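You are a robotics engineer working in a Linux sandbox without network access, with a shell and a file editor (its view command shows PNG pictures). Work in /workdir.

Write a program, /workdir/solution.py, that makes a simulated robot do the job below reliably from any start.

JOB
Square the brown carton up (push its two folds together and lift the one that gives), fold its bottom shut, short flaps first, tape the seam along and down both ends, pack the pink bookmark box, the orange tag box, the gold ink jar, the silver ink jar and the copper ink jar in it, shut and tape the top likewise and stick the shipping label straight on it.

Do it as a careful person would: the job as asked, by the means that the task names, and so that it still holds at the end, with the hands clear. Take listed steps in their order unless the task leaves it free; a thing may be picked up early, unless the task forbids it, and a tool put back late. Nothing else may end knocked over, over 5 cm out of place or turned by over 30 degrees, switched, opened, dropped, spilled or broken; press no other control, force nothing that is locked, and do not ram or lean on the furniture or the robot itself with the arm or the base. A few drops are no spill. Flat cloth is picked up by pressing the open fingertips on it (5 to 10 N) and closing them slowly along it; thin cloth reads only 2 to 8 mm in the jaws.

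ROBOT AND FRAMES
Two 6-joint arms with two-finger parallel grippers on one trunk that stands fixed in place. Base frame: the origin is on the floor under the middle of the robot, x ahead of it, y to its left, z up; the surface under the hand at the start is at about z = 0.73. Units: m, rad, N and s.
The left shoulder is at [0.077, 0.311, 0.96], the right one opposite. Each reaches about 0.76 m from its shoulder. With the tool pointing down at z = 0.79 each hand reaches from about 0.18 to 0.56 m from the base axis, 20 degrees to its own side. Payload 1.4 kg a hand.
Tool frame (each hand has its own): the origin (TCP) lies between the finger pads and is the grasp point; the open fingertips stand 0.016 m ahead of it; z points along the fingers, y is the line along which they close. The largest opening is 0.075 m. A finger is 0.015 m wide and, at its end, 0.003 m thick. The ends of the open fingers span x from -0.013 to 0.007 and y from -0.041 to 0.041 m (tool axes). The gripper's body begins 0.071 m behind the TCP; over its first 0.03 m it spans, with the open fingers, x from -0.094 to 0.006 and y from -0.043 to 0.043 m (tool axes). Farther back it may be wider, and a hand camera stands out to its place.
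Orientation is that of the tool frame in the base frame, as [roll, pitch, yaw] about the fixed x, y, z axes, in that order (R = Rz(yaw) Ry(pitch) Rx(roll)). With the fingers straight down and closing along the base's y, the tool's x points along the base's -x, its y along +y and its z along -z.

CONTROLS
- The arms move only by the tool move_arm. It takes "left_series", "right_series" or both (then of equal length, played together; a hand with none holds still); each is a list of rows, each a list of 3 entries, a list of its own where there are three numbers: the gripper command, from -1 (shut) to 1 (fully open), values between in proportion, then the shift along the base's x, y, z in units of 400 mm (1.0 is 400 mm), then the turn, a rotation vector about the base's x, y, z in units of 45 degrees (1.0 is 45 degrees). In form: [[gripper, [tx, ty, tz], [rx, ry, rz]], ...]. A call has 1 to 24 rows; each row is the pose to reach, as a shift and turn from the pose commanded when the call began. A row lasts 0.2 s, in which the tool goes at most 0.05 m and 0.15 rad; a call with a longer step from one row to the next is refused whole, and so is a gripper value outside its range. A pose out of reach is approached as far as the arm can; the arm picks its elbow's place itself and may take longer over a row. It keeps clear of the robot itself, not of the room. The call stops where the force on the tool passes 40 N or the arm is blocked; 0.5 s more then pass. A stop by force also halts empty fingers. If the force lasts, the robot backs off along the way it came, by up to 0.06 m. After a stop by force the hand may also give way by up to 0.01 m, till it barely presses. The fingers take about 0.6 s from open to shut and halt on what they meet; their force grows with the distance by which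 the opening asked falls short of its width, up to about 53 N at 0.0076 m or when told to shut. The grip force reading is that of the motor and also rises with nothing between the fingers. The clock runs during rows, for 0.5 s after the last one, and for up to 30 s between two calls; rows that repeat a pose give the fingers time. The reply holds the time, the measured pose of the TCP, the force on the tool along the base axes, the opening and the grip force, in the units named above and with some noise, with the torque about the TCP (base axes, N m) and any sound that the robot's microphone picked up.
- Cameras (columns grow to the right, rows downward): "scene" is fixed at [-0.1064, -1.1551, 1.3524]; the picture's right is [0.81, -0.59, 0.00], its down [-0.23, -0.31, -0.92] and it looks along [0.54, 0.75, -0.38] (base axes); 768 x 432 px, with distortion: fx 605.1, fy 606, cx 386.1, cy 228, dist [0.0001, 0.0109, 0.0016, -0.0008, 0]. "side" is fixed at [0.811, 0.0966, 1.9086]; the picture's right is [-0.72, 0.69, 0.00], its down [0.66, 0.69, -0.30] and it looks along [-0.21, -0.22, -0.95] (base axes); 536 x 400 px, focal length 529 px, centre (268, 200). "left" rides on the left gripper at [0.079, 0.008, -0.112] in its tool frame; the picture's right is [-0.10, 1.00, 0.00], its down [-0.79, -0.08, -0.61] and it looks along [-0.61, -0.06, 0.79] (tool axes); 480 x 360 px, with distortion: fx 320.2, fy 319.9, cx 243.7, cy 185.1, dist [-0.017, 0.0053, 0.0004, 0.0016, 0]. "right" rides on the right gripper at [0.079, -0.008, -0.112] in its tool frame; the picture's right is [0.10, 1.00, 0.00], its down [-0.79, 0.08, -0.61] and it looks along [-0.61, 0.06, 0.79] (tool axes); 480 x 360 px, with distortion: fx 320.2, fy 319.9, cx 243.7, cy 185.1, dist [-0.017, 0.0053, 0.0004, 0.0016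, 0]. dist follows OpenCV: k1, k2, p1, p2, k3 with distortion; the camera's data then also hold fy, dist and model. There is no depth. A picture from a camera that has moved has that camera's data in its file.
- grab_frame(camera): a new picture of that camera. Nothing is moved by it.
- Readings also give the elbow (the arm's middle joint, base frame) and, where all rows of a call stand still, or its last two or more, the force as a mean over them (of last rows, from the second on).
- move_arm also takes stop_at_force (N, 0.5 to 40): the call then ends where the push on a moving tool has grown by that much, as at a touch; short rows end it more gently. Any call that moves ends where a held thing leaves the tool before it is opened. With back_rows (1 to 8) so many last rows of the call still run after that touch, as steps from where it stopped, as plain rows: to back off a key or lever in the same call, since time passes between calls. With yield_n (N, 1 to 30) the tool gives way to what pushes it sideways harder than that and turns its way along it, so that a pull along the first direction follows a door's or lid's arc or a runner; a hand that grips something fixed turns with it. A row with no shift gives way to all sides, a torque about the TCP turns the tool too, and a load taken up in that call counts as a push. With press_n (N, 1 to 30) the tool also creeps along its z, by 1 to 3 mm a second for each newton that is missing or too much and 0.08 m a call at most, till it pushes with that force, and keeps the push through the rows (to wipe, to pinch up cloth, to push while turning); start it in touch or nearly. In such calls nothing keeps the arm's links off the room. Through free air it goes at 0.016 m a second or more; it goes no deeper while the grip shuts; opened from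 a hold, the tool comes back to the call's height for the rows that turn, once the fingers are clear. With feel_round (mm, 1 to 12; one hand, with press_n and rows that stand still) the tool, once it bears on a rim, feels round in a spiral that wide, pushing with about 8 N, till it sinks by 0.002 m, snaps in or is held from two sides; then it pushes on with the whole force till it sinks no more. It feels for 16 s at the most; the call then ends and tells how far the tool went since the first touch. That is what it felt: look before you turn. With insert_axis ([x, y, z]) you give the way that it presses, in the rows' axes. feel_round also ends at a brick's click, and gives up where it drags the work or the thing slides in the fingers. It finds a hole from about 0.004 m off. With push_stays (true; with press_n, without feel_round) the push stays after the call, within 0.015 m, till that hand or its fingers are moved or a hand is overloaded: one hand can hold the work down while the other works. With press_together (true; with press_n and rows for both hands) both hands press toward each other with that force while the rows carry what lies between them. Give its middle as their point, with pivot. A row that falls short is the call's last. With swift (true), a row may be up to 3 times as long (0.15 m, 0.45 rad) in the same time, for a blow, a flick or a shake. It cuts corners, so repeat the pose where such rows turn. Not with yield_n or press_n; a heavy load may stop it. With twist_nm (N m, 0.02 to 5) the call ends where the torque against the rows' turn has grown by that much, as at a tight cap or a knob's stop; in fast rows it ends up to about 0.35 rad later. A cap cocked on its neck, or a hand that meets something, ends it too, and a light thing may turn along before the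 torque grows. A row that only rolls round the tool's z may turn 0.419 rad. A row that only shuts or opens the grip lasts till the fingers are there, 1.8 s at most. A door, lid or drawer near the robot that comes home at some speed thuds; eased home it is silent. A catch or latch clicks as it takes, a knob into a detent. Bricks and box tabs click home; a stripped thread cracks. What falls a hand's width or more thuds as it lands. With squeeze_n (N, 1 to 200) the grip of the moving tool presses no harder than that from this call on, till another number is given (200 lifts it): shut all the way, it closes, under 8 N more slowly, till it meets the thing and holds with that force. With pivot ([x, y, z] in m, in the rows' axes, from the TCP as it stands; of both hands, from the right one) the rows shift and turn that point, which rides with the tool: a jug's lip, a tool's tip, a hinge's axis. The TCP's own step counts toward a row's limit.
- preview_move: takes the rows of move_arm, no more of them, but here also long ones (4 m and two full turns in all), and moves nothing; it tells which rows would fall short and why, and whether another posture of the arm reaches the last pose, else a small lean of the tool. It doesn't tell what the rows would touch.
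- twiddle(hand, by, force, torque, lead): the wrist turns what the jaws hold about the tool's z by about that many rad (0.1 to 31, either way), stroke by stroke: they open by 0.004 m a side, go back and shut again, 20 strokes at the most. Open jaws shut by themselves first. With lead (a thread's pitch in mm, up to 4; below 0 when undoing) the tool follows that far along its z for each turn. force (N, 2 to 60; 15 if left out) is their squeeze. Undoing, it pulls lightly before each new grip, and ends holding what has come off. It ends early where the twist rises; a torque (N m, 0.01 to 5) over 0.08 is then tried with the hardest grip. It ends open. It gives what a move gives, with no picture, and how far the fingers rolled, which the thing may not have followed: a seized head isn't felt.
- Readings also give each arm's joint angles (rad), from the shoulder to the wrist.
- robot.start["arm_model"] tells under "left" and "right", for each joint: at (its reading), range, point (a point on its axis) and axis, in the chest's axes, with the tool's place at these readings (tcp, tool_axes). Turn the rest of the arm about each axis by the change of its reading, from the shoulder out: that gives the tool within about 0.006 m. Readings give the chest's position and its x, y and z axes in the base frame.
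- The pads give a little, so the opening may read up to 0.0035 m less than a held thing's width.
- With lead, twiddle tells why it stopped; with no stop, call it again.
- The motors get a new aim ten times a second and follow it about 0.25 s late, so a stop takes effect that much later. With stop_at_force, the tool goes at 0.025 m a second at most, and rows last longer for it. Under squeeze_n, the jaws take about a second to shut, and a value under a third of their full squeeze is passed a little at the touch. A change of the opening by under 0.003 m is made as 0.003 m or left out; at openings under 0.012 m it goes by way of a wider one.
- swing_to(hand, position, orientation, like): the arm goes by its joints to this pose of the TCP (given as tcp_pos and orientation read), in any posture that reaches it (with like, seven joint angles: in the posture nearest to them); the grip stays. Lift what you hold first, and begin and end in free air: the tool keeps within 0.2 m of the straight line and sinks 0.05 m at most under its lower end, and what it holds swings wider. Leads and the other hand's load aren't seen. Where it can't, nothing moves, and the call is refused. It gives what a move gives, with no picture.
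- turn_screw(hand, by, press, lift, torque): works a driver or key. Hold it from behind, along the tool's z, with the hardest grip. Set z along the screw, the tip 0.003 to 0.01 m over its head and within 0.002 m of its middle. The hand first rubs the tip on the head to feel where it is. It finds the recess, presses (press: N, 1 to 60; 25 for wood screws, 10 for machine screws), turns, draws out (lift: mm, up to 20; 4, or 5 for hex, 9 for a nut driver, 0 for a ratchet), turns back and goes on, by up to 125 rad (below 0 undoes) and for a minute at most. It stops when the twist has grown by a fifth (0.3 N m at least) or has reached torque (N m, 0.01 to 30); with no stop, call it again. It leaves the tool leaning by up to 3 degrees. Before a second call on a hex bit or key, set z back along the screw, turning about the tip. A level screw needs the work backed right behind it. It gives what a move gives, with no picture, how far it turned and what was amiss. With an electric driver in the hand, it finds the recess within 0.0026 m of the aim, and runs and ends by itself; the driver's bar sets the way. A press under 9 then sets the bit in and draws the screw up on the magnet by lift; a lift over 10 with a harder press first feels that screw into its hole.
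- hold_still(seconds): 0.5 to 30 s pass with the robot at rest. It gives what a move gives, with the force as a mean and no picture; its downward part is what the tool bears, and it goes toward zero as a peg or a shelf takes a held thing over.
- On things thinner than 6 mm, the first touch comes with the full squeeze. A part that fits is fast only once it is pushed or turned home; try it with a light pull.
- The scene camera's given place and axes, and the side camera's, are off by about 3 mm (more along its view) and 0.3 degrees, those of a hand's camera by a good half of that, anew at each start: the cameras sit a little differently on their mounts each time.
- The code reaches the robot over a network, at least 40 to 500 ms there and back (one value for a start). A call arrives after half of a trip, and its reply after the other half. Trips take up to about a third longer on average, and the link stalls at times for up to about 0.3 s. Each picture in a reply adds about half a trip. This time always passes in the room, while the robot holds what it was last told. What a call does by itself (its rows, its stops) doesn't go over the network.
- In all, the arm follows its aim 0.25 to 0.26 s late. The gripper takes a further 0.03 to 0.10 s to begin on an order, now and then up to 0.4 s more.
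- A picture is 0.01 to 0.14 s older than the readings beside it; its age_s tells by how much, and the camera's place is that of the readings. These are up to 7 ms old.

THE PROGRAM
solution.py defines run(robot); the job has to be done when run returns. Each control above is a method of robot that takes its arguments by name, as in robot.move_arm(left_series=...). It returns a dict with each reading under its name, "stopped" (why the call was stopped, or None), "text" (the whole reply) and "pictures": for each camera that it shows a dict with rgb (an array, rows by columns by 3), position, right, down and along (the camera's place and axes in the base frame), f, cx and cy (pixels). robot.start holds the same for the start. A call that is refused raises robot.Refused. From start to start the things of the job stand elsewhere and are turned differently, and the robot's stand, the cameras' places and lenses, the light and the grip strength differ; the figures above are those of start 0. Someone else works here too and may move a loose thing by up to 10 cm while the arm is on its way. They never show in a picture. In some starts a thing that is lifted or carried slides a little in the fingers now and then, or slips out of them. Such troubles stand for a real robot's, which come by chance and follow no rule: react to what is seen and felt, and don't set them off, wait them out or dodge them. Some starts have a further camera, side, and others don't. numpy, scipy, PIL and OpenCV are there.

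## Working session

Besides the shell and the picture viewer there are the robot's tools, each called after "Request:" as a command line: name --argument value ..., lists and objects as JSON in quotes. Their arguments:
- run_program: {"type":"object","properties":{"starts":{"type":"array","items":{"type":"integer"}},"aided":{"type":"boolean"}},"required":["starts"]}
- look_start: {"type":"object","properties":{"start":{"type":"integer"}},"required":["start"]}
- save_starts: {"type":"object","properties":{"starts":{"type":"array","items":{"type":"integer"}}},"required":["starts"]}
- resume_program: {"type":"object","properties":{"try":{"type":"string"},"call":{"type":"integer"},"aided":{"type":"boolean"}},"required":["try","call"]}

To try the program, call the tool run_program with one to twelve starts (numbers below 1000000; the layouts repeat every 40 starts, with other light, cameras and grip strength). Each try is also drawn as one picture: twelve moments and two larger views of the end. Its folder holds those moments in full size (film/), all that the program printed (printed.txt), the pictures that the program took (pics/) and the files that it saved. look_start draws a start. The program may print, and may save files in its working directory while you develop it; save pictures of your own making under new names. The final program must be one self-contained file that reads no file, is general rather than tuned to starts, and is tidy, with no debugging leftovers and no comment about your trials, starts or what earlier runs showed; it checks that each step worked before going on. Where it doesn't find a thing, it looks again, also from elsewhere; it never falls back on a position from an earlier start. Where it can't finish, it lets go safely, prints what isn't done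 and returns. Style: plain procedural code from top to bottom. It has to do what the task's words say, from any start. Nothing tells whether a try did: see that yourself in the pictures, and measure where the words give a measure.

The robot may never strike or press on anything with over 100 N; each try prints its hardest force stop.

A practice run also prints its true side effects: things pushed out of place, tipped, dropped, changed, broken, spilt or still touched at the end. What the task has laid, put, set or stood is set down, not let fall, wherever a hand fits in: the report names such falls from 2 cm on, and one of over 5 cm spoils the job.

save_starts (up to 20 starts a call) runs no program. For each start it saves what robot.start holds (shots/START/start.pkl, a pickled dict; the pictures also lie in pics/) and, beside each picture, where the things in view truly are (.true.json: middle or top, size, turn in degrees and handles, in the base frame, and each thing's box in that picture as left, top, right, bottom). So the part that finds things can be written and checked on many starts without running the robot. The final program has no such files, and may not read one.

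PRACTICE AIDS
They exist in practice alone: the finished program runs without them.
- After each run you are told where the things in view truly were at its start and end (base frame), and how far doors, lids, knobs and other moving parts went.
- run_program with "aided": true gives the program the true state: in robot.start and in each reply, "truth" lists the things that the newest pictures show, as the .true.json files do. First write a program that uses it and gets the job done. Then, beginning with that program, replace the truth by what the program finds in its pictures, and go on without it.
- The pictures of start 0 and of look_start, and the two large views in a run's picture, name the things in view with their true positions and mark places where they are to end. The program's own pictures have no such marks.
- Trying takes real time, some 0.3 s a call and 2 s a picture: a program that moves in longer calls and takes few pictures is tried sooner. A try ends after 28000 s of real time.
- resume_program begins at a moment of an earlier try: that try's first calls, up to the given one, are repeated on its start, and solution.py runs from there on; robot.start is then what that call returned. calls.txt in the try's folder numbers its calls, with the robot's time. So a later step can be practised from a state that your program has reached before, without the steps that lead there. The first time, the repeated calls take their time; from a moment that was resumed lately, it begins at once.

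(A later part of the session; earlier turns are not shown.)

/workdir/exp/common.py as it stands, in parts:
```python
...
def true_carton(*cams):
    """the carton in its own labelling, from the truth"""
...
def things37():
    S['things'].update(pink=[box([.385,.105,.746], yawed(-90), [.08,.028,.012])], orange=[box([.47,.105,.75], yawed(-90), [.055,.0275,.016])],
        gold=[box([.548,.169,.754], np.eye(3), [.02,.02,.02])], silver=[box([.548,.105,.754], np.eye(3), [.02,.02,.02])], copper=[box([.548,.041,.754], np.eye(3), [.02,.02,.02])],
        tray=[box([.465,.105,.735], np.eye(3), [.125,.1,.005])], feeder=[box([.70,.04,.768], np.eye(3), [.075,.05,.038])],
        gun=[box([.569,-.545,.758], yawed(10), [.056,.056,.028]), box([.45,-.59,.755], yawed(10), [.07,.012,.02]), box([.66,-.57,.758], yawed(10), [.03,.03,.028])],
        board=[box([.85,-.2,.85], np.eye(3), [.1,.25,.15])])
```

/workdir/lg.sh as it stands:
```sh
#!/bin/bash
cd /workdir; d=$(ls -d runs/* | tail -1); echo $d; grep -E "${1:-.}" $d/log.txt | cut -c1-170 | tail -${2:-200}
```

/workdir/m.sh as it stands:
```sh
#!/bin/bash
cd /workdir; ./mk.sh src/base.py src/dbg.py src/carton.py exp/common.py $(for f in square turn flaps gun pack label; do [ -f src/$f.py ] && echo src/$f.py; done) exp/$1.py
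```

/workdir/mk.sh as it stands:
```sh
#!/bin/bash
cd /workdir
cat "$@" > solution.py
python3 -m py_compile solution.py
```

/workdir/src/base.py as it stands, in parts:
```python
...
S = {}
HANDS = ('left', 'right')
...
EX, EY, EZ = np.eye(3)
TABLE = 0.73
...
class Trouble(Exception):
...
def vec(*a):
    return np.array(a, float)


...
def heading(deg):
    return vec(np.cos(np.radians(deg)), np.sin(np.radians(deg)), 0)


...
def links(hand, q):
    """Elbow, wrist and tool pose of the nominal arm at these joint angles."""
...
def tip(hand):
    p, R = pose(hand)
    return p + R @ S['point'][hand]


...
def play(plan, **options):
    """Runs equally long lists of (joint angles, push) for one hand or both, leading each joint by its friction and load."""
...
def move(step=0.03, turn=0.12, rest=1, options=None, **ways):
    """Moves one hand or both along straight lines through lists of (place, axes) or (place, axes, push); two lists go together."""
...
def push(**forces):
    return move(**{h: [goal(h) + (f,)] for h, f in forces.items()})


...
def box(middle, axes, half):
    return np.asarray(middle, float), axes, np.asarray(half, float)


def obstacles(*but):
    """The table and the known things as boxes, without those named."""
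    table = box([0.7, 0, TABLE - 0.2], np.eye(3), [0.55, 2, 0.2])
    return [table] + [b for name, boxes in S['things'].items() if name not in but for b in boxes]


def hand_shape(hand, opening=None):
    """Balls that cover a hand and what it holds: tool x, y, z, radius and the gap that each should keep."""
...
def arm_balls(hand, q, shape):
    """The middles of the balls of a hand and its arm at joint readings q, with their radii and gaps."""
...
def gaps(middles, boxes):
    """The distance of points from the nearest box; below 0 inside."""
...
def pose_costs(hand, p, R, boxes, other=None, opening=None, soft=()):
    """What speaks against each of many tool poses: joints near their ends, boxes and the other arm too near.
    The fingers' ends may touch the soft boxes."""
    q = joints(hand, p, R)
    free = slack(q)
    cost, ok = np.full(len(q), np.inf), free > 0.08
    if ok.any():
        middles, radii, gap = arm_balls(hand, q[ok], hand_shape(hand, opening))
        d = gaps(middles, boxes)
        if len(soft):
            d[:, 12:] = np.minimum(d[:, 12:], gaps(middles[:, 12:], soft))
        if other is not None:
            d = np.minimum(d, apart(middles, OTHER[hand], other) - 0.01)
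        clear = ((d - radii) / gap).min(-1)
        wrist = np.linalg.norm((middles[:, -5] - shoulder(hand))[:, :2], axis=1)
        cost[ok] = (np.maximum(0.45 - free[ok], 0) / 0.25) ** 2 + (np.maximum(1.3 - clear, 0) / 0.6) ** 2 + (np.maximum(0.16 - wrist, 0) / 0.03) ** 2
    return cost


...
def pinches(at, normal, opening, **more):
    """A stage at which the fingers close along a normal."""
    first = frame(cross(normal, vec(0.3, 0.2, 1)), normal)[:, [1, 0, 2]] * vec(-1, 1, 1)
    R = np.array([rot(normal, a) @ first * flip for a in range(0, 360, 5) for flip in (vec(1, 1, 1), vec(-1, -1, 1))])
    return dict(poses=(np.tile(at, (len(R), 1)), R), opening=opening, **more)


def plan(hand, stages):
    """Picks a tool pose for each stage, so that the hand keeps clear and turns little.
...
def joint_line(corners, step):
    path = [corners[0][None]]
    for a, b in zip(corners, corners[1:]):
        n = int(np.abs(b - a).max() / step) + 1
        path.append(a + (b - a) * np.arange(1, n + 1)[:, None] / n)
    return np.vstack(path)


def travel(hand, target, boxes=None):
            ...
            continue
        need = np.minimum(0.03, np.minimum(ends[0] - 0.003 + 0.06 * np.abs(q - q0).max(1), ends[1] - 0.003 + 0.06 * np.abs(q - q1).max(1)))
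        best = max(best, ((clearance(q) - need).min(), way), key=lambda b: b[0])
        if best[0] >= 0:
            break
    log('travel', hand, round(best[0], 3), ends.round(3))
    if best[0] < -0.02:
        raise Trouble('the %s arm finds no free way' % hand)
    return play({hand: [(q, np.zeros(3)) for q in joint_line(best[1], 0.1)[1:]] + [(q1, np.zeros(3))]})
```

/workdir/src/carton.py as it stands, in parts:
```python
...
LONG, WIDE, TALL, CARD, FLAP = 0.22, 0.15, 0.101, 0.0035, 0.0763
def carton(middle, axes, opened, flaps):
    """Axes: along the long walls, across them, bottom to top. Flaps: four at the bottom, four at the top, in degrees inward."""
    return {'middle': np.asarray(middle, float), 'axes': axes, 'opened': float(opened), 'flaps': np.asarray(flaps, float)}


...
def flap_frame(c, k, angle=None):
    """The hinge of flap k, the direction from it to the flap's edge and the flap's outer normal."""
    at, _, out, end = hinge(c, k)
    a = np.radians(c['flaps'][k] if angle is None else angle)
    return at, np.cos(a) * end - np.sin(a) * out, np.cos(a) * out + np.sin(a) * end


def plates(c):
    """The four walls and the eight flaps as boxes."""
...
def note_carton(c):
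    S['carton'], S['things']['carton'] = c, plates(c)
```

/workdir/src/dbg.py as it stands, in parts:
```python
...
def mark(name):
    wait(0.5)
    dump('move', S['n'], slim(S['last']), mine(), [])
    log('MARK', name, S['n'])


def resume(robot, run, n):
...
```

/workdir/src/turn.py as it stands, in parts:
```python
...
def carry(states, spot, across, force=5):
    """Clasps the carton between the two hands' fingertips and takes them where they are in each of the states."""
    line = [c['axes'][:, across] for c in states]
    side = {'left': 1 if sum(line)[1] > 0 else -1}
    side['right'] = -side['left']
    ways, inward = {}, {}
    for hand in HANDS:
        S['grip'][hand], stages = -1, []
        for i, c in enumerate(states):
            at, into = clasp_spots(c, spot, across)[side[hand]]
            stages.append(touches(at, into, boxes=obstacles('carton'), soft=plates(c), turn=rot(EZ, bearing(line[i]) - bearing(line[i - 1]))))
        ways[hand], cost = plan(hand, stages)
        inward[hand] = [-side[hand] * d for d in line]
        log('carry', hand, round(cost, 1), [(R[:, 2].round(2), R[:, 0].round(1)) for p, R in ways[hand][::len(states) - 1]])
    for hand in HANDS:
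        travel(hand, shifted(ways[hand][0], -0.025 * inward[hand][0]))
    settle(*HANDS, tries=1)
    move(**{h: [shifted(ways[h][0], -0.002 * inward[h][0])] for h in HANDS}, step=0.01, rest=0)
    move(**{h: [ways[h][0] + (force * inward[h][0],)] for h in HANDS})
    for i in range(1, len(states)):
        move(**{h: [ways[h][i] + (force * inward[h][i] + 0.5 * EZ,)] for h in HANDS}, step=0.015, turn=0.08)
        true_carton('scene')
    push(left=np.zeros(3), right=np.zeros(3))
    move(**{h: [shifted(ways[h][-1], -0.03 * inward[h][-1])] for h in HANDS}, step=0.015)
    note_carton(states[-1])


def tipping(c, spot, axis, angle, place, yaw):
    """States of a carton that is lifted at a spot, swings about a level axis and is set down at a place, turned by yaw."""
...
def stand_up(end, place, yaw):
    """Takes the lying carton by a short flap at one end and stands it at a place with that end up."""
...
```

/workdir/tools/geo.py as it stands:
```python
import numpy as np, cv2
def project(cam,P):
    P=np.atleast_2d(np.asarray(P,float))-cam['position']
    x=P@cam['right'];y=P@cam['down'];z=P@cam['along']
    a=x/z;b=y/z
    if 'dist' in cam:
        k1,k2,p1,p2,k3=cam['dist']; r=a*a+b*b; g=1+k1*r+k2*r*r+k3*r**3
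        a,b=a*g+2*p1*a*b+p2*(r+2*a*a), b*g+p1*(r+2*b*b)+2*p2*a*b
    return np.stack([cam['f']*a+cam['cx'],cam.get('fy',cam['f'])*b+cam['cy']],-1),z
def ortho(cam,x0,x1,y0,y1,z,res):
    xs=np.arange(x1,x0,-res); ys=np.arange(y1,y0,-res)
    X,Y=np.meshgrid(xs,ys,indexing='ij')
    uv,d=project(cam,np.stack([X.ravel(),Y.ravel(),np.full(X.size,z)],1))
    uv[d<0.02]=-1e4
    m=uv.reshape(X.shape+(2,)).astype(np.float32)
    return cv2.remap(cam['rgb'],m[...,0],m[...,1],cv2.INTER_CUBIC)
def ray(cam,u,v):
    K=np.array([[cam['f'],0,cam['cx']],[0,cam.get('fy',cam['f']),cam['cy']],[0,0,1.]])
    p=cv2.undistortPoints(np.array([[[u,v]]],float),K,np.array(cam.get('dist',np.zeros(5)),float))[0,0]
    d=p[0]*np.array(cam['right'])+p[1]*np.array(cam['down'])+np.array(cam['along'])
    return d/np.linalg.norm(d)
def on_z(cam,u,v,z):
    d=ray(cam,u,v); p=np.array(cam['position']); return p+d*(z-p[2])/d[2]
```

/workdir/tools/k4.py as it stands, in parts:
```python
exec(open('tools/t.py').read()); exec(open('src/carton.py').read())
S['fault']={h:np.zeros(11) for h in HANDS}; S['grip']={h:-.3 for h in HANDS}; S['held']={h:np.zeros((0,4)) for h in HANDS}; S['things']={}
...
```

View /workdir/v/a.png

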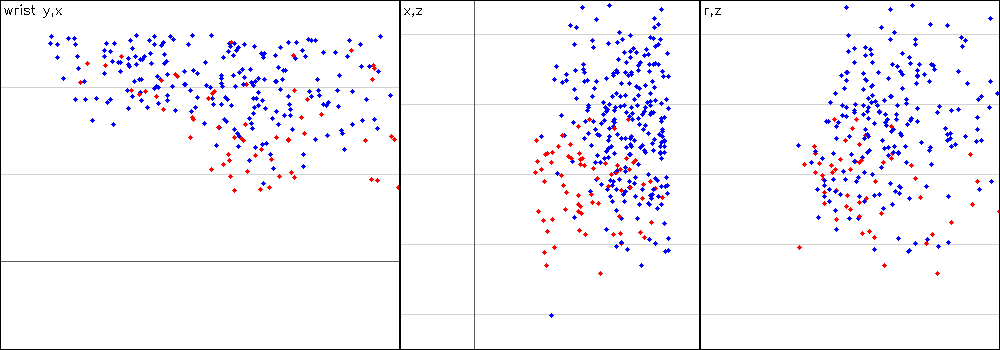

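```bash
cd /workdir && cat > tools/p1.py <<'EOF'
exec(open('tools/t.py').read())
S['fault']={h:np.zeros(11) for h in HANDS}; S['grip']={h:1 for h in HANDS}; S['held']={h:np.zeros((0,4)) for h in HANDS}
out=pickle.load(open(sorted(glob.glob('runs/*/probe.pkl'))[-1],'rb'))
c=np.array(['body' in t for h,q,t in out])
B=[arm_balls(h,q,hand_shape(h)) for h,q,t in out]; M=np.array([b[0] for b in B]); r=B[0][1]
res=[]
for x in np.arange(.08,.26,.01):
  for zt in np.arange(.84,1.0,.01):
    for zb in (.5,.75,.8):
      for y in (.34,.4,.46):
        d=(gaps(M,[box([x-.3,0,(zt+zb)/2],np.eye(3),[.3,y,(zt-zb)/2])])-r).min(1)
        res.append((int(((d<0)!=c).sum()),int(((d>=0)&c).sum()),round(x,2),round(zt,2),zb,y))
res.sort(); print([tuple(float(v) for v in x) for x in res[:8]])
_,_,x,zt,zb,y=res[0]
d=(gaps(M,[box([x-.3,0,(zt+zb)/2],np.eye(3),[.3,y,(zt-zb)/2])])-r).min(1)
for i in np.where((d>=0)&c)[0]:
    h,q,t=out[i]; e,w,p,R=links(h,q); print(h[0],round(d[i],3),w,p,np.degrees(q).round(0),t[t.index('short by'):][:30])
EOF
python3 tools/p1.py
```

```text
[(13.0, 7.0, 0.17, 0.85, 0.5, 0.34), (13.0, 7.0, 0.17, 0.85, 0.5, 0.4), (13.0, 7.0, 0.17, 0.85, 0.5, 0.46), (13.0, 7.0, 0.17, 0.85, 0.75, 0.34), (13.0, 7.0, 0.17, 0.85, 0.75, 0.4), (13.0, 7.0, 0.17, 0.85, 0.75, 0.46), (14.0, 8.0, 0.17, 0.85, 0.8, 0.34), (14.0, 8.0, 0.17, 0.85, 0.8, 0.4)]
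l 0.043 [0.205 0.359 1.079] [0.235 0.264 0.867] [ 22. -17. 153.  35. -39.  10.] short by 0.049 m and 0.157 rad
l 0.01 [0.139 0.125 1.068] [0.227 0.213 0.876] [-66.  -6. 147.  39.  46.  -6.] short by 0.081 m and 0.401 rad
r 0.001 [ 0.085 -0.146  1.018] [0.22  0.011 0.914] [ 81.  -2. 161. -50. -38.  -9.] short by 0.008 m and 0.052 rad
r 0.001 [0.126 0.124 1.026] [0.266 0.275 0.923] [ 81.  45.  87. -24. -47.  11.] short by 0.017 m and 0.052 rad
r 0.001 [ 0.207 -0.268  1.007] [ 0.214 -0.384  0.808] [ 12.   1. 163.  10. -40. -14.] short by 0.097 m and 0.227 rad
r 0.012 [ 0.083 -0.156  1.049] [ 0.202 -0.271  0.9  ] [ 81. -14. 159.  53. -50. -19.] short by 0.01 m and 0.122 rad;
r 0.024 [ 0.187 -0.214  1.067] [ 0.225 -0.326  0.867] [ 34. -16. 155.  40. -52.  44.] short by 0.045 m and 0.175 rad
```

```bash
cd /workdir && python3 - <<'EOF'
s=open('src/base.py').read()
s=s.replace('''    """The table and the known things as boxes, without those named."""
    table = box([0.7, 0, TABLE - 0.2], np.eye(3), [0.55, 2, 0.2])
    return [table] + [b''','''    """The table, the robot's trunk and the known things as boxes, without those named."""
    fixed = [box([0.7, 0, TABLE - 0.2], np.eye(3), [0.55, 2, 0.2]), box([-0.13, 0, 0.58], np.eye(3), [0.3, 0.42, 0.3]),
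             box([-0.19, 0, 0.9], np.eye(3), [0.3, 0.35, 0.1])]
    return fixed + [b''')
s=s.replace('''    return play({hand: [(q, np.zeros(3)) for q in joint_line(best[1], 0.1)[1:]] + [(q1, np.zeros(3))]})''','''    if not play({hand: [(q, np.zeros(3)) for q in joint_line(best[1], 0.1)[1:]] + [(q1, np.zeros(3))]}):
        raise Trouble('the %s arm was stopped on its way' % hand)''')
open('src/base.py','w').write(s)
EOF
cat > exp/a2.py <<'EOF'

def run(robot):
    resume(robot, '031_start37', 41)
    stand_up(0, vec(.47, -.22, 0), 35)
    note_carton(true_carton('scene'))
    mark('tipped')
EOF
./m.sh a2 && time python3 tools/dry.py 031_start37 41 && grep -E "stand|travel" /tmp/dry/log.txt
```

```text
dry ok 21 calls 75 s
stand 1 13.345226894765183 [array([ 0.75,  0.02, -0.67]), array([ 0.8,  0. , -0.6]), array([ 0.62, -0.  , -0.78]), array([ 0.4 , -0.  , -0.92]), array([ 0.28,  0.06, -0.96]), array([ 0.24,  0.11, -0.96]), array([ 0.29,  0.19, -0.94])]
stand 3 12.976748712790977 [array([ 0.55,  0.03, -0.84]), array([ 0.75,  0.01, -0.66]), array([ 0.55,  0.  , -0.83]), array([ 0.4 , -0.  , -0.92]), array([ 0.36,  0.08, -0.93]), array([ 0.31,  0.15, -0.94]), array([ 0.36,  0.23, -0.9 ])]
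travel right 0.002 [ 0.046 -0.01 ]
real	0m0.986s
user	0m0.795s
sys	0m0.105s
```

Request:
resume_program --try "031_start37" --call 41 --aided true

```text
start 37: the program ran to its end; ended at 81 s after 21 calls; force stops 0; side effects: none; picture: runs/033_start37/film.png
truly, at the start (base frame, m): brown carton middle [0.46, -0.155, 0.732], turned -90.0 degrees; pink bookmark box middle [0.385, 0.105, 0.746], turned -90.0 degrees; brown carton inside top [0.415, -0.155, 0.808], turned -90.0 degrees; orange tag box middle [0.47, 0.105, 0.75], turned -90.0 degrees; gold ink jar middle [0.548, 0.169, 0.754], turned -90.0 degrees; silver ink jar middle [0.548, 0.105, 0.754], turned -90.0 degrees; copper ink jar middle [0.548, 0.041, 0.754], turned -90.0 degrees; shipping label middle [0.677, 0.04, 0.805], turned -90.0 degrees; brown carton left bottom flap middle [0.375, -0.12, 0.738], turned to 0.0 degrees (shut 90.0, open 0.0); brown carton front bottom flap middle [0.371, -0.155, 0.732], turned to 0.0 degrees (shut 90.0, open 0.0); brown carton left wall middle [0.46, -0.12, 0.738], turned to 2.0 degrees (shut 90.0, open 0.0); brown carton back bottom flap middle [0.371, -0.305, 0.741], turned to 0.0 degrees (shut 90.0, open 0.0); brown carton right bottom flap middle [0.375, -0.34, 0.734], turned to -0.0 degrees (shut 90.0, open 0.0); brown carton back wall middle [0.46, -0.305, 0.741], turned to 178.0 degrees (shut 90.0, open 0.0); brown carton left top flap middle [0.545, -0.12, 0.738], turned to 0.0 degrees (shut 90.0, open 0.0); brown carton right wall middle [0.46, -0.34, 0.734], turned to 2.0 degrees (shut 90.0, open 0.0)
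truly, at the end (base frame, m): brown carton middle [0.451, -0.216, 0.732], turned -97.0 degrees; pink bookmark box middle [0.385, 0.105, 0.746], turned -90.0 degrees; brown carton inside top [0.407, -0.211, 0.808], turned -97.0 degrees; orange tag box middle [0.47, 0.105, 0.75], turned -90.0 degrees; gold ink jar middle [0.548, 0.169, 0.754], turned -90.0 degrees; silver ink jar middle [0.548, 0.105, 0.754], turned -90.0 degrees; copper ink jar middle [0.548, 0.041, 0.754], turned -90.0 degrees; shipping label middle [0.677, 0.04, 0.805], turned -90.0 degrees; brown carton left wall middle [0.463, -0.121, 0.807], turned to 78.0 degrees (shut 90.0, open 0.0); brown carton left bottom flap middle [0.379, -0.11, 0.807], turned to -0.0 degrees (shut 90.0, open 0.0); brown carton left top flap middle [0.547, -0.131, 0.807], turned to 0.0 degrees (shut 90.0, open 0.0); brown carton back top flap middle [0.536, -0.258, 0.882], turned to 0.0 degrees (shut 90.0, open 0.0); brown carton back wall middle [0.448, -0.247, 0.882], turned to 102.0 degrees (shut 90.0, open 0.0); brown carton right top flap middle [0.52, -0.353, 0.806], turned to -0.0 degrees (shut 90.0, open 0.0); brown carton front bottom flap middle [0.363, -0.205, 0.733], turned to 1.3 degrees (shut 90.0, open 0.0); order tray middle [0.465, 0.105, 0.735], turned -90.0 degrees
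truly, parts that move: brown carton left bottom flap turns from 90 (shut) to 0 (open) degrees: 0 at the start, 0 to 0 on the way, -0 at the end; brown carton front bottom flap turns from 90 (shut) to 0 (open) degrees: 0 at the start, 0 to 1.3 on the way, 1.3 at the end; brown carton left wall turns from 90 (shut) to 0 (open) degrees: 2 at the start, 2 to 135 on the way, 78 at the end; brown carton back bottom flap turns from 90 (shut) to 0 (open) degrees: 0 at the start, 0 to 1.1 on the way, 1.1 at the end; brown carton right bottom flap turns from 90 (shut) to 0 (open) degrees: -0 at the start, -0 to 0.2 on the way, 0.2 at the end; brown carton back wall turns from 90 (shut) to 0 (open) degrees: 178 at the start, 45 to 178 on the way, 102 at the end; brown carton left top flap turns from 90 (shut) to 0 (open) degrees: 0 at the start, 0 to 0 on the way, 0 at the end; brown carton right wall turns from 90 (shut) to 0 (open) degrees: 2 at the start, 2 to 135 on the way, 78 at the end
```

```bash
cd /workdir && ./lg.sh
```

```text
runs/033_start37
resumed 031_start37 41 55.9
stand 1 13.345226894765183 [array([ 0.75,  0.02, -0.67]), array([ 0.8,  0. , -0.6]), array([ 0.62, -0.  , -0.78]), array([ 0.4 , -0.  , -0.92]), array([ 0.28,  0.06, -0.9
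stand 3 12.976748712790977 [array([ 0.55,  0.03, -0.84]), array([ 0.75,  0.01, -0.66]), array([ 0.55,  0.  , -0.83]), array([ 0.4 , -0.  , -0.92]), array([ 0.36,  0.08, -
travel right 0.002 [ 0.046 -0.01 ]
  #42 r [ 392. -373.  875.] e [ 55. -15.  48.] F [-4. -0. 15.] w35 
  #43 r [ 443. -394.  872.] e [ 85. -38.  77.] F [-4. -4. 16.] w34 
  #44 r [ 446. -399.  880.] e [ 88. -42.  85.] F [-1. -1.  3.] w35 stopped in row 3 (right hand): the arm was blocked (hand on something 
     ! right hand out of reach, approached as far as the arm can: row 2 (row 2: the arm would meet the robot's body; short by 0.009 m and 0.035 rad)
  #45 r [ 447. -400.  877.] e [ 0. -1. -2.] F [ 0. -0.  1.] w0 
   > #46 carton [ 477. -245.  806.] u [-0.13  0.99  0.  ] w [0.99 0.13 0.  ] open 76 [ 0. -0.  1.  0.  0.  0.  0. -0.] fit 0.7 n14
  #47 r [ 359. -354.  871.] e [-3.  3. -9.] F [ 2.  0. -0.] w0 
   > #48 carton [ 450. -232.  807.] u [ 0.12  0.99 -0.  ] w [ 0.99 -0.12 -0.  ] open 78 [ 1. -0.  1.  0.  0.  0.  0. -0.] fit 0.6 n14
  #49 r [ 353. -354.  920.] e [ -6.   3. -16.] F [-2.  0. -1.] w0 
   > #50 carton [ 450. -232.  807.] u [ 0.12  0.99 -0.  ] w [ 0.99 -0.12 -0.  ] open 78 [ 1. -0.  1.  0.  0.  0.  0. -0.] fit 0.7 n14
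  #51 r [ 349. -355.  949.] e [ -7.   2. -15.] F [-2. -1. -2.] w0 
   > #52 carton [ 450. -231.  807.] u [ 0.12  0.99 -0.  ] w [ 0.99 -0.12 -0.  ] open 78 [ 1. -0.  1.  0.  0.  0.  0. -0.] fit 0.7 n13
  #53 r [ 421. -335.  953.] e [ -8.   3. -14.] F [-3. -1. -2.] w0 
   > #54 carton [ 449. -232.  807.] u [ 0.12  0.99 -0.  ] w [ 0.99 -0.12 -0.  ] open 78 [ 1. -0.  1.  0.  0.  0.  0. -0.] fit 0.7 n14
  #55 r [ 494. -315.  947.] e [ -6.   4. -13.] F [-5.  1. -2.] w0 
   > #56 carton [ 449. -232.  807.] u [ 0.12  0.99 -0.  ] w [ 0.99 -0.12 -0.  ] open 78 [ 1. -0.  1.  0.  0.  0.  0. -0.] fit 0.7 n14
  #57 r [ 532. -307.  935.] e [ -6.   2. -10.] F [-6.  0. -1.] w0 
   > #58 carton [ 449. -232.  807.] u [ 0.12  0.99 -0.  ] w [ 0.99 -0.12 -0.  ] open 78 [ 1. -0.  1.  0.  0.  0.  0. -0.] fit 0.7 n14
  #59 r [ 537. -307.  937.] e [-2.  2. -9.] F [-2. -1. -1.] w35 
  #60 r [ 518. -317.  963.] e [ -6.   1. -19.] F [-0.  1. -2.] w35 
   > #61 carton [ 449. -231.  807.] u [ 0.12  0.99 -0.  ] w [ 0.99 -0.12 -0.  ] open 78 [ 1. -0.  1.  0.  0.  0.  0. -0.] fit 0.7 n13
MARK tipped 62
```

```bash
cd /workdir && python3 - <<'EOF'
s=open('src/base.py').read()
s=s.replace("""(np.maximum(1.3 - clear, 0) / 0.6) ** 2 + (np.maximum(0.16 - wrist, 0) / 0.03) ** 2
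""","""(np.maximum(0.16 - wrist, 0) / 0.03) ** 2
        cost[ok] += (np.maximum(1.3 - clear, 0) / 0.6) ** 2 + (np.maximum(0.5 - clear, 0) / 0.12) ** 2
""")
open('src/base.py','w').write(s)
EOF
cat > tools/env.py <<'EOF'
exec(open('/workdir/tools/t.py').read())
for f in ('carton', 'turn', 'flaps', 'gun', 'pack', 'label'):
    try: exec(open('/workdir/src/%s.py' % f).read())
    except FileNotFoundError: pass
exec(open('/workdir/exp/common.py').read())
log = print
S['fault']={h:np.zeros(11) for h in HANDS}; S['grip']={h:-1 for h in HANDS}; S['held']={h:np.zeros((0,4)) for h in HANDS}; S['things']={}
def scene(dx, dy):
    S['things'] = {}; things37()
    for k in S['things']: S['things'][k] = [(m + vec(dx, dy if k != 'board' else dy, 0), a, h) for m, a, h in S['things'][k]]
EOF
cat > tools/k5.py <<'EOF'
exec(open('tools/env.py').read())
for dx,dy in ((0,0),(-.1,-.1),(-.05,-.12),(.1,0),(-.05,.09)):
  scene(dx,dy)
  for x,psi in ((.42,90),(.48,90),(.42,110),(.48,110)):
    u=heading(psi); w=heading(psi-90)
    c=carton([x,-.245+dy,.8085],np.stack([u,EZ,w],1),90,np.zeros(8)); out=[]
    for hand in HANDS:
      best=(np.inf,)
      for k,off in ((2,0),(2,.04),(2,.07),(2,-.04),(1,0),(1,-.03)):
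        at,reach,n=flap_frame(c,k)
        spot=c['axes'].T@(at+reach*(FLAP-.018)-c['middle'])+(vec(off,0,0) if k==2 else vec(0,off,0))
        states=tipping(c,spot,u,90,vec(x,-.22+dy,0),0)
        stages=[pinches(s['middle']+s['axes']@spot,flap_frame(s,k)[2],.01 if i else .04,boxes=obstacles()+plates(s),turn=s['axes']@states[i-1]['axes'].T,back=.04*(i in (0,6))) for i,s in enumerate(states)]
        way,cost=plan(hand,stages)
        if cost<best[0]: best=(round(float(cost),1),k,off,way[0][1][:,2].round(1),way[-1][1][:,2].round(1))
      out.append(best)
    print(dx,dy,x,psi,*out)
EOF
python3 tools/k5.py | sed 's/array//g'
```

```text
0 0 0.42 90 (65.2, 1, 0, ([ 0.5,  0. , -0.9]), ([ 0.7, -0. , -0.7])) (63.9, 1, 0, ([ 0.5,  0. , -0.9]), ([ 0.4, -0. , -0.9]))
0 0 0.48 90 (3.8, 1, 0, ([ 0.9,  0. , -0.4]), ([ 0.8, -0. , -0.6])) (5.2, 1, 0, ([ 0.9,  0. , -0.4]), ([ 0.4, -0. , -0.9]))
0 0 0.42 110 (199.4, 2, 0.07, ([ 0.2, -1. ,  0. ]), ([ 0.2, -0.7, -0.7])) (inf,)
0 0 0.48 110 (179.3, 2, 0.07, ([ 0.3, -0.9,  0. ]), ([ 0.3, -0.8, -0.6])) (63.2, 1, 0, ([ 0.5,  0.2, -0.9]), ([ 0.3,  0.1, -0.9]))
-0.1 -0.1 0.42 90 (61.9, 2, 0.07, ([-0., -1.,  0.]), ([ 0. , -1. , -0.1])) (65.0, 1, 0, ([ 0.5,  0. , -0.9]), ([ 0.3,  0. , -0.9]))
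-0.1 -0.1 0.48 90 (inf,) (11.3, 1, 0, ([ 0.8,  0. , -0.6]), ([ 0.4, -0. , -0.9]))
-0.1 -0.1 0.42 110 (220.5, 2, 0.07, ([ 0.2, -1. ,  0. ]), ([ 0.3, -0.8, -0.5])) (inf,)
-0.1 -0.1 0.48 110 (72.6, 2, 0.07, ([ 0.3, -0.9,  0. ]), ([ 0.3, -0.9, -0. ])) (63.7, 1, 0, ([ 0.5,  0.2, -0.9]), ([ 0.3,  0.1, -0.9]))
-0.05 -0.12 0.42 90 (66.0, 2, 0.07, ([ 0.1, -1. ,  0. ]), ([ 0. , -1. , -0.1])) (65.5, 1, 0, ([ 0.5,  0. , -0.9]), ([ 0.3,  0. , -0.9]))
-0.05 -0.12 0.48 90 (inf,) (12.4, 1, 0, ([ 0.8,  0. , -0.6]), ([ 0.4, -0. , -0.9]))
-0.05 -0.12 0.42 110 (223.0, 2, 0.07, ([ 0.2, -1. ,  0. ]), ([ 0.3, -0.9, -0. ])) (inf,)
-0.05 -0.12 0.48 110 (67.7, 2, 0.07, ([ 0.3, -0.9,  0. ]), ([ 0.3, -0.9, -0. ])) (63.6, 1, 0, ([ 0.5,  0.2, -0.9]), ([ 0.3,  0.1, -0.9]))
0.1 0 0.42 90 (65.2, 1, 0, ([ 0.5,  0. , -0.9]), ([ 0.7, -0. , -0.7])) (63.9, 1, 0, ([ 0.5,  0. , -0.9]), ([ 0.4, -0. , -0.9]))
0.1 0 0.48 90 (3.8, 1, 0, ([ 0.9,  0. , -0.4]), ([ 0.8, -0. , -0.6])) (5.2, 1, 0, ([ 0.9,  0. , -0.4]), ([ 0.4, -0. , -0.9]))
0.1 0 0.42 110 (199.4, 2, 0.07, ([ 0.2, -1. ,  0. ]), ([ 0.2, -0.7, -0.7])) (inf,)
0.1 0 0.48 110 (179.3, 2, 0.07, ([ 0.3, -0.9,  0. ]), ([ 0.3, -0.8, -0.6])) (63.2, 1, 0, ([ 0.5,  0.2, -0.9]), ([ 0.3,  0.1, -0.9]))
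-0.05 0.09 0.42 90 (64.4, 1, 0, ([ 0.5,  0. , -0.9]), ([ 0.5, -0. , -0.8])) (64.1, 1, 0, ([ 0.5,  0. , -0.9]), ([ 0.5, -0. , -0.9]))
-0.05 0.09 0.48 90 (3.1, 1, 0, ([ 0.9,  0. , -0.4]), ([ 0.5, -0. , -0.8])) (3.7, 1, 0, ([ 0.9,  0. , -0.4]), ([ 0.5, -0. , -0.8]))
-0.05 0.09 0.42 110 (inf,) (inf,)
-0.05 0.09 0.48 110 (12.6, 1, -0.03, ([ 0.5,  0.2, -0.9]), ([ 0.4,  0.1, -0.9])) (63.1, 1, 0, ([ 0.5,  0.2, -0.9]), ([ 0.4,  0.1, -0.9]))
```

```bash
cd /workdir && cat > tools/k6.py <<'EOF'
exec(open('tools/env.py').read())
def spans(a):
    a=sorted(a); out=[]
    for x in a:
        if out and x-out[-1][1]<=5.1: out[-1][1]=x
        else: out.append([x,x])
    return ','.join('%d..%d'%tuple(s) for s in out) or '-'
for dx,dy,x in ((0,0,.44),(-.1,-.1,.4),(.1,0,.5)):
  scene(dx,dy)
  for psi in (75,90,110):
    u=heading(psi); w=heading(psi-90)
    c=carton([x,-.245+dy,.8085],np.stack([u,EZ,w],1),90,np.zeros(8))
    for k,off in ((2,.03),(2,.07)):
        at,reach,n=flap_frame(c,k)
        spot=c['axes'].T@(at+reach*(FLAP-.018)-c['middle'])+vec(off,0,0)
        states=tipping(c,spot,u,90,vec(x-.05,-.22+dy,0),0); out=[]
        for i in (0,2,3,6):
            s=states[i]; p,R=pinches(s['middle']+s['axes']@spot,flap_frame(s,k)[2],.01)['poses']
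            cost=pose_costs('left',p,R,obstacles()+plates(s),None,.01 if i else .04)
            z=R[:,:,2]@s['axes']; a=np.degrees(np.arctan2(-z[:,0],z[:,2])).round(); up=R[:,:,1]@s['axes'][:,1]>0
            out.append(spans(a[(cost<3)&up])+' / '+spans(a[(cost<3)&~up]))
        print(dx,dy,psi,off,' | '.join(out))
EOF
python3 tools/k6.py
```

```text
0 0 75 0.03 - / - | 7..67 / - | 28..68 / - | - / -
0 0 75 0.07 - / 56..56 | -3..57 / 52..52 | 18..58 / - | - / -
0 0 90 0.03 - / - | 22..67 / - | 34..64 / - | 61..66 / -
0 0 90 0.07 - / - | 12..57 / - | 29..54 / - | 51..56 / -
0 0 110 0.03 - / - | 41..66 / - | 46..66 / - | 45..65 / -
0 0 110 0.07 - / - | 36..56 / - | 41..56 / - | 40..55 / -
-0.1 -0.1 75 0.03 - / - | 32..67 / - | 48..68 / - | - / -
-0.1 -0.1 75 0.07 - / 56..61 | 22..57 / - | 38..58 / - | - / -
-0.1 -0.1 90 0.03 - / - | 42..67 / - | 54..64 / - | - / -
-0.1 -0.1 90 0.07 - / - | 32..57 / - | 44..54 / - | - / -
-0.1 -0.1 110 0.03 - / - | 66..66 / - | 66..66 / - | 60..65 / -
-0.1 -0.1 110 0.07 - / - | 56..56 / - | 56..56 / - | 50..55 / -
0.1 0 75 0.03 36..66 / 6..36 | 12..67 / - | 38..68 / - | - / -
0.1 0 75 0.07 -24..-24,31..51 / 1..61 | 2..57 / 22..57 | 28..58 / - | - / -
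0.1 0 90 0.03 56..66 / 26..36 | 27..67 / - | 44..64 / - | - / -
0.1 0 90 0.07 56..56 / 31..61 | 17..57 / - | 34..54 / - | - / -
0.1 0 110 0.03 - / - | 46..66 / - | 51..66 / - | 55..65 / -
0.1 0 110 0.07 - / 56..61 | 36..56 / - | 46..56 / - | 50..55 / -
```

```bash
cd /workdir && cat > exp/a2.py <<'EOF'

def run(robot):
    resume(robot, '031_start37', 41)
    c = S['carton']
    spot = vec(0, -.01, -.038)
    carry(tipping(c, spot, c['axes'][:, 0], 90, vec(.45, -.22, 0), 35), spot, 0, 8)
    note_carton(true_carton('scene'))
    mark('tipped')
EOF
python3 - <<'EOF'
s=open('/workdir/src/turn.py').read()
s=s.replace("""for h in HANDS})
    for i in range(1, len(states)):
        move(""","""for h in HANDS})
    true_carton('scene')
    for i in range(1, len(states)):
        move(""")
s=s.replace("""        true_carton('scene')
    push(left=np""","""        t = true_carton('scene'); log('   fingers in carton', [(1000 * t['axes'].T @ (tip(h) - t['middle'])).round(0) for h in HANDS])
    push(left=np""")
open('/workdir/src/turn.py','w').write(s)
EOF
./m.sh a2 && python3 tools/dry.py 031_start37 41 && grep -E "carry|travel" /tmp/dry/log.txt
```

```text
dry ok 22 calls 77 s
carry left 0.3 [(array([-0.06, -0.94, -0.34]), array([-0.8,  0.3, -0.6])), (array([ 0.43, -0.83, -0.34]), array([-0.9, -0.3, -0.4]))]
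carry right 0.3 [(array([ 0.72,  0.49, -0.5 ]), array([0.1, 0.6, 0.8])), (array([ 0.32,  0.81, -0.5 ]), array([-0.3,  0.6,  0.7]))]
travel left 0.003 [0.016 0.019]
travel right 0.001 [0.046 0.022]
```

Request:
resume_program --try "031_start37" --call 41 --aided true

```text
start 37: the program ran to its end; ended at 81 s after 22 calls; force stops 0; side effects: none; picture: runs/034_start37/film.png
truly, at the start (base frame, m): brown carton middle [0.46, -0.155, 0.732], turned -90.0 degrees; pink bookmark box middle [0.385, 0.105, 0.746], turned -90.0 degrees; brown carton inside top [0.415, -0.155, 0.808], turned -90.0 degrees; orange tag box middle [0.47, 0.105, 0.75], turned -90.0 degrees; gold ink jar middle [0.548, 0.169, 0.754], turned -90.0 degrees; silver ink jar middle [0.548, 0.105, 0.754], turned -90.0 degrees; copper ink jar middle [0.548, 0.041, 0.754], turned -90.0 degrees; shipping label middle [0.677, 0.04, 0.805], turned -90.0 degrees; brown carton left bottom flap middle [0.375, -0.12, 0.738], turned to 0.0 degrees (shut 90.0, open 0.0); brown carton front bottom flap middle [0.371, -0.155, 0.732], turned to 0.0 degrees (shut 90.0, open 0.0); brown carton left wall middle [0.46, -0.12, 0.738], turned to 2.0 degrees (shut 90.0, open 0.0); brown carton back bottom flap middle [0.371, -0.305, 0.741], turned to 0.0 degrees (shut 90.0, open 0.0); brown carton right bottom flap middle [0.375, -0.34, 0.734], turned to -0.0 degrees (shut 90.0, open 0.0); brown carton back wall middle [0.46, -0.305, 0.741], turned to 178.0 degrees (shut 90.0, open 0.0); brown carton left top flap middle [0.545, -0.12, 0.738], turned to 0.0 degrees (shut 90.0, open 0.0); brown carton right wall middle [0.46, -0.34, 0.734], turned to 2.0 degrees (shut 90.0, open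 0.0)
truly, at the end (base frame, m): brown carton middle [0.461, -0.19, 0.732], turned -90.0 degrees; pink bookmark box middle [0.385, 0.105, 0.746], turned -90.0 degrees; brown carton inside top [0.416, -0.189, 0.808], turned -90.0 degrees; orange tag box middle [0.47, 0.105, 0.75], turned -90.0 degrees; gold ink jar middle [0.548, 0.169, 0.754], turned -90.0 degrees; silver ink jar middle [0.548, 0.105, 0.754], turned -90.0 degrees; copper ink jar middle [0.548, 0.041, 0.754], turned -90.0 degrees; shipping label middle [0.677, 0.04, 0.805], turned -90.0 degrees; brown carton left bottom flap middle [0.377, -0.101, 0.806], turned to -0.0 degrees (shut 90.0, open 0.0); brown carton right top flap middle [0.545, -0.325, 0.804], turned to -0.0 degrees (shut 90.0, open 0.0); brown carton right wall middle [0.46, -0.325, 0.804], turned to 71.8 degrees (shut 90.0, open 0.0); brown carton back top flap middle [0.55, -0.237, 0.878], turned to 0.0 degrees (shut 90.0, open 0.0); brown carton left wall middle [0.462, -0.101, 0.806], turned to 71.8 degrees (shut 90.0, open 0.0); brown carton back wall middle [0.461, -0.236, 0.878], turned to 108.2 degrees (shut 90.0, open 0.0); brown carton back bottom flap middle [0.372, -0.236, 0.878], turned to 0.0 degrees (shut 90.0, open 0.0); brown carton right bottom flap middle [0.375, -0.324, 0.804], turned to -0.0 degrees (shut 90.0, open 0.0)
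truly, parts that move: brown carton left bottom flap turns from 90 (shut) to 0 (open) degrees: 0 at the start, 0 to 0 on the way, -0 at the end; brown carton front bottom flap turns from 90 (shut) to 0 (open) degrees: 0 at the start, 0 to 0.4 on the way, 0.4 at the end; brown carton left wall turns from 90 (shut) to 0 (open) degrees: 2 at the start, 2 to 88 on the way, 71.8 at the end; brown carton back bottom flap turns from 90 (shut) to 0 (open) degrees: 0 at the start, 0 to 0 on the way, 0 at the end; brown carton right bottom flap turns from 90 (shut) to 0 (open) degrees: -0 at the start, -0 to -0 on the way, -0 at the end; brown carton back wall turns from 90 (shut) to 0 (open) degrees: 178 at the start, 92 to 178 on the way, 108.2 at the end; brown carton left top flap turns from 90 (shut) to 0 (open) degrees: 0 at the start, 0 to 0 on the way, 0 at the end; brown carton right wall turns from 90 (shut) to 0 (open) degrees: 2 at the start, 2 to 88 on the way, 71.8 at the end
```

```bash
cd /workdir && ./lg.sh
```

```text
runs/034_start37
resumed 031_start37 41 55.9
carry left 0.3 [(array([-0.06, -0.94, -0.34]), array([-0.8,  0.3, -0.6])), (array([ 0.43, -0.83, -0.34]), array([-0.9, -0.3, -0.4]))]
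carry right 0.3 [(array([ 0.72,  0.49, -0.5 ]), array([0.1, 0.6, 0.8])), (array([ 0.32,  0.81, -0.5 ]), array([-0.3,  0.6,  0.7]))]
travel left 0.003 [0.016 0.019]
  #42 l [ 420. -106.  795.] e [-0. -1. -4.] F [-3.  2.  1.] w0 
travel right 0.001 [0.046 0.022]
  #43 r [ 415. -388.  794.] e [-2.  1. -4.] F [1. 0. 1.] w0 
  #44 l [ 420. -103.  794.] e [-0.  2. -5.] F [ 2. -2. -3.] w0 
  #44 r [ 418. -389.  799.] e [ 0. -0.  1.] F [ 0. -0. -2.] w0 
  #45 l [ 420. -129.  806.] e [-0. -0.  7.] F [-2.  3.  2.] w0 
  #45 r [ 414. -362.  797.] e [-3.  4. -1.] F [ 0. -3. -3.] w0 
  #46 l [ 421. -139.  814.] e [ 1. -9. 15.] F [-2.  8.  2.] w0 
  #46 r [ 413. -355.  796.] e [-4.  9. -2.] F [ 1. -5. -3.] w0 
   > #47 carton [ 460. -248.  804.] u [ 0.05  1.   -0.03] w [ 1.   -0.05 -0.01] open 61 [ 0. -0.  0. -0.  0.  0.  0. -0.] fit 0.7 n16
  #48 l [ 415. -146.  866.] e [ -4. -16.  10.] F [ 1. -0. -2.] w0 
  #48 r [ 407. -343.  853.] e [-11.  21.  -3.] F [ 0. -1. -2.] w0 
   > #49 carton [ 455. -235.  834.] u [-0.    0.97 -0.26] w [ 1.  0. -0.] open 55 [ 0. -0.  0. -0.  0.  0.  0. -0.] fit 3.4 n16
   fingers in carton [array([ 77.,  55., -40.]), array([-110.,  -10.,  -48.])]
  #50 l [ 414. -149.  903.] e [ -6. -18.   7.] F [ 0.  0. -2.] w0 
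  #50 r [ 410. -341.  894.] e [-8. 23. -1.] F [ 0.  0. -1.] w0 
   > #51 carton [ 461. -213.  805.] u [0.01 1.   0.  ] w [ 1.   -0.01  0.  ] open 72 [ 0. -0.  0. -0.  0.  0.  0. -0.] fit 0.8 n14
   fingers in carton [array([ 64.,  98., -47.]), array([-129.,   89.,  -50.])]
  #52 l [ 412. -147.  918.] e [ -7. -17.   5.] F [ 0.  0. -2.] w0 
  #52 r [ 410. -340.  912.] e [-8. 24. -1.] F [-0.  1. -2.] w0 
   > #53 carton [ 461. -213.  805.] u [0.01 1.   0.  ] w [ 1.   -0.01  0.  ] open 72 [ 0. -0.  0. -0.  0.  0.  0. -0.] fit 0.8 n14
   fingers in carton [array([ 65., 113., -49.]), array([-127.,  107.,  -50.])]
  #54 l [ 404. -140.  928.] e [  3. -15.  13.] F [ 3. -2. -1.] w0 
  #54 r [ 445. -329.  919.] e [-11.  24.   5.] F [-2.  4.  0.] w0 
   > #55 carton [ 461. -213.  805.] u [0.01 1.   0.  ] w [ 1.   -0.01 -0.  ] open 72 [ 0. -0.  0. -0.  0.  0.  0. -0.] fit 0.8 n14
   fingers in carton [array([ 72., 123., -58.]), array([-116.,  114.,  -15.])]
  #56 l [ 394. -139.  929.] e [ 10. -11.  21.] F [ 3. -2. -2.] w0 
  #56 r [ 479. -313.  912.] e [-13.  22.   5.] F [-4.  3.  1.] w0 
   > #57 carton [ 461. -213.  805.] u [0.01 1.   0.  ] w [ 1.   -0.01 -0.  ] open 72 [ 0. -0.  0. -0.  0.  0.  0. -0.] fit 0.8 n14
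   fingers in carton [array([ 74., 124., -68.]), array([-100.,  107.,   19.])]
  #58 l [ 396. -138.  925.] e [20. -8. 31.] F [0. 1. 2.] w0 
  #58 r [ 494. -302.  896.] e [-15.  21.   3.] F [-3.  2.  1.] w0 
   > #59 carton [ 461. -213.  805.] u [0.01 1.   0.  ] w [ 1.   -0.01 -0.  ] open 72 [ 0. -0.  0. -0.  0.  0.  0. -0.] fit 0.8 n14
   fingers in carton [array([ 74., 120., -66.]), array([-89.,  92.,  34.])]
  #60 l [ 385. -132.  902.] e [ 8. -1.  8.] F [ 1. -0.  2.] w0 
  #60 r [ 511. -317.  896.] e [2. 6. 3.] F [-3.  3.  1.] w0 
  #61 l [ 359. -105.  889.] e [ 0.  1. -5.] F [ 2. -2. -1.] w0 
  #61 r [ 526. -349.  896.] e [ 0. -1.  3.] F [-3.  4. -0.] w0 
   > #62 carton [ 461. -213.  805.] u [0.01 1.   0.  ] w [ 1.   -0.01 -0.  ] open 72 [ 0. -0.  0. -0.  0.  0.  0. -0.] fit 0.8 n14
MARK tipped 63
```

```bash
cd /workdir && cat > tools/k5.py <<'EOF'
exec(open('tools/env.py').read())
for dx,dy,xs in ((0,0,(.43,.47)),(-.1,-.1,(.39,.43)),(-.05,-.12,(.42,.45)),(.1,0,(.5,.53)),(-.05,.09,(.41,.45))):
  scene(dx,dy)
  for x in xs:
    out=[]
    for psi in (105,120,135):
      u=heading(psi); w=heading(psi-90)
      c=carton([x,-.245+dy,.8085],np.stack([u,EZ,w],1),90,np.zeros(8))
      best=(np.inf,)
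      for k,off in ((3,0),(3,-.025),(1,0)):
        at,reach,n=flap_frame(c,k)
        spot=c['axes'].T@(at+reach*(FLAP-.018)-c['middle'])+(vec(off,0,0) if k==2 else vec(0,off,0))
        states=tipping(c,spot,u,90,vec(x,-.22+dy,0),130-psi)
        stages=[pinches(s['middle']+s['axes']@spot,flap_frame(s,k)[2],.01 if i else .04,boxes=obstacles()+plates(s),turn=s['axes']@states[i-1]['axes'].T,back=.04*(i in (0,6))) for i,s in enumerate(states)]
        way,cost=plan('right',stages)
        if cost<best[0]: best=(round(float(cost),1),k,off,int(np.degrees(np.arccos(-way[0][1][2,2]))),int(np.degrees(np.arccos(-way[-1][1][2,2]))),int(way[0][1][2,0]>0))
      out.append(best)
    print(dx,dy,x,*out)
EOF
python3 tools/k5.py | sed 's/array//g'
```

```text
0 0 0.43 (15.9, 3, 0, 51, 25, 0) (1.6, 3, 0, 75, 30, 0) (2.5, 3, -0.025, 65, 25, 0)
0 0 0.47 (4.1, 3, -0.025, 66, 30, 0) (1.4, 3, 0, 75, 30, 0) (2.5, 3, 0, 70, 30, 0)
-0.1 -0.1 0.39 (2.4, 3, 0, 71, 30, 0) (2.9, 3, 0, 70, 35, 0) (8.0, 3, 0, 60, 35, 0)
-0.1 -0.1 0.43 (2.2, 3, 0, 71, 35, 0) (2.8, 3, 0, 70, 35, 0) (4.3, 3, -0.025, 65, 35, 0)
-0.05 -0.12 0.42 (2.4, 3, 0, 71, 35, 0) (3.0, 3, 0, 70, 40, 0) (6.3, 3, -0.025, 65, 40, 0)
-0.05 -0.12 0.45 (2.3, 3, 0, 71, 40, 0) (2.9, 3, 0, 70, 40, 0) (5.0, 3, -0.025, 65, 40, 0)
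0.1 0 0.5 (3.1, 3, -0.025, 66, 35, 0) (1.4, 3, 0, 75, 35, 0) (2.5, 3, 0, 70, 35, 0)
0.1 0 0.53 (2.6, 3, 0, 71, 40, 0) (1.6, 3, 0, 75, 40, 0) (2.5, 3, 0, 75, 40, 0)
-0.05 0.09 0.41 (inf,) (6.2, 3, -0.025, 65, 20, 0) (1.6, 3, 0, 75, 25, 0)
-0.05 0.09 0.45 (11.9, 3, 0, 51, 25, 0) (3.3, 3, 0, 70, 25, 0) (1.5, 3, 0, 75, 25, 0)
```

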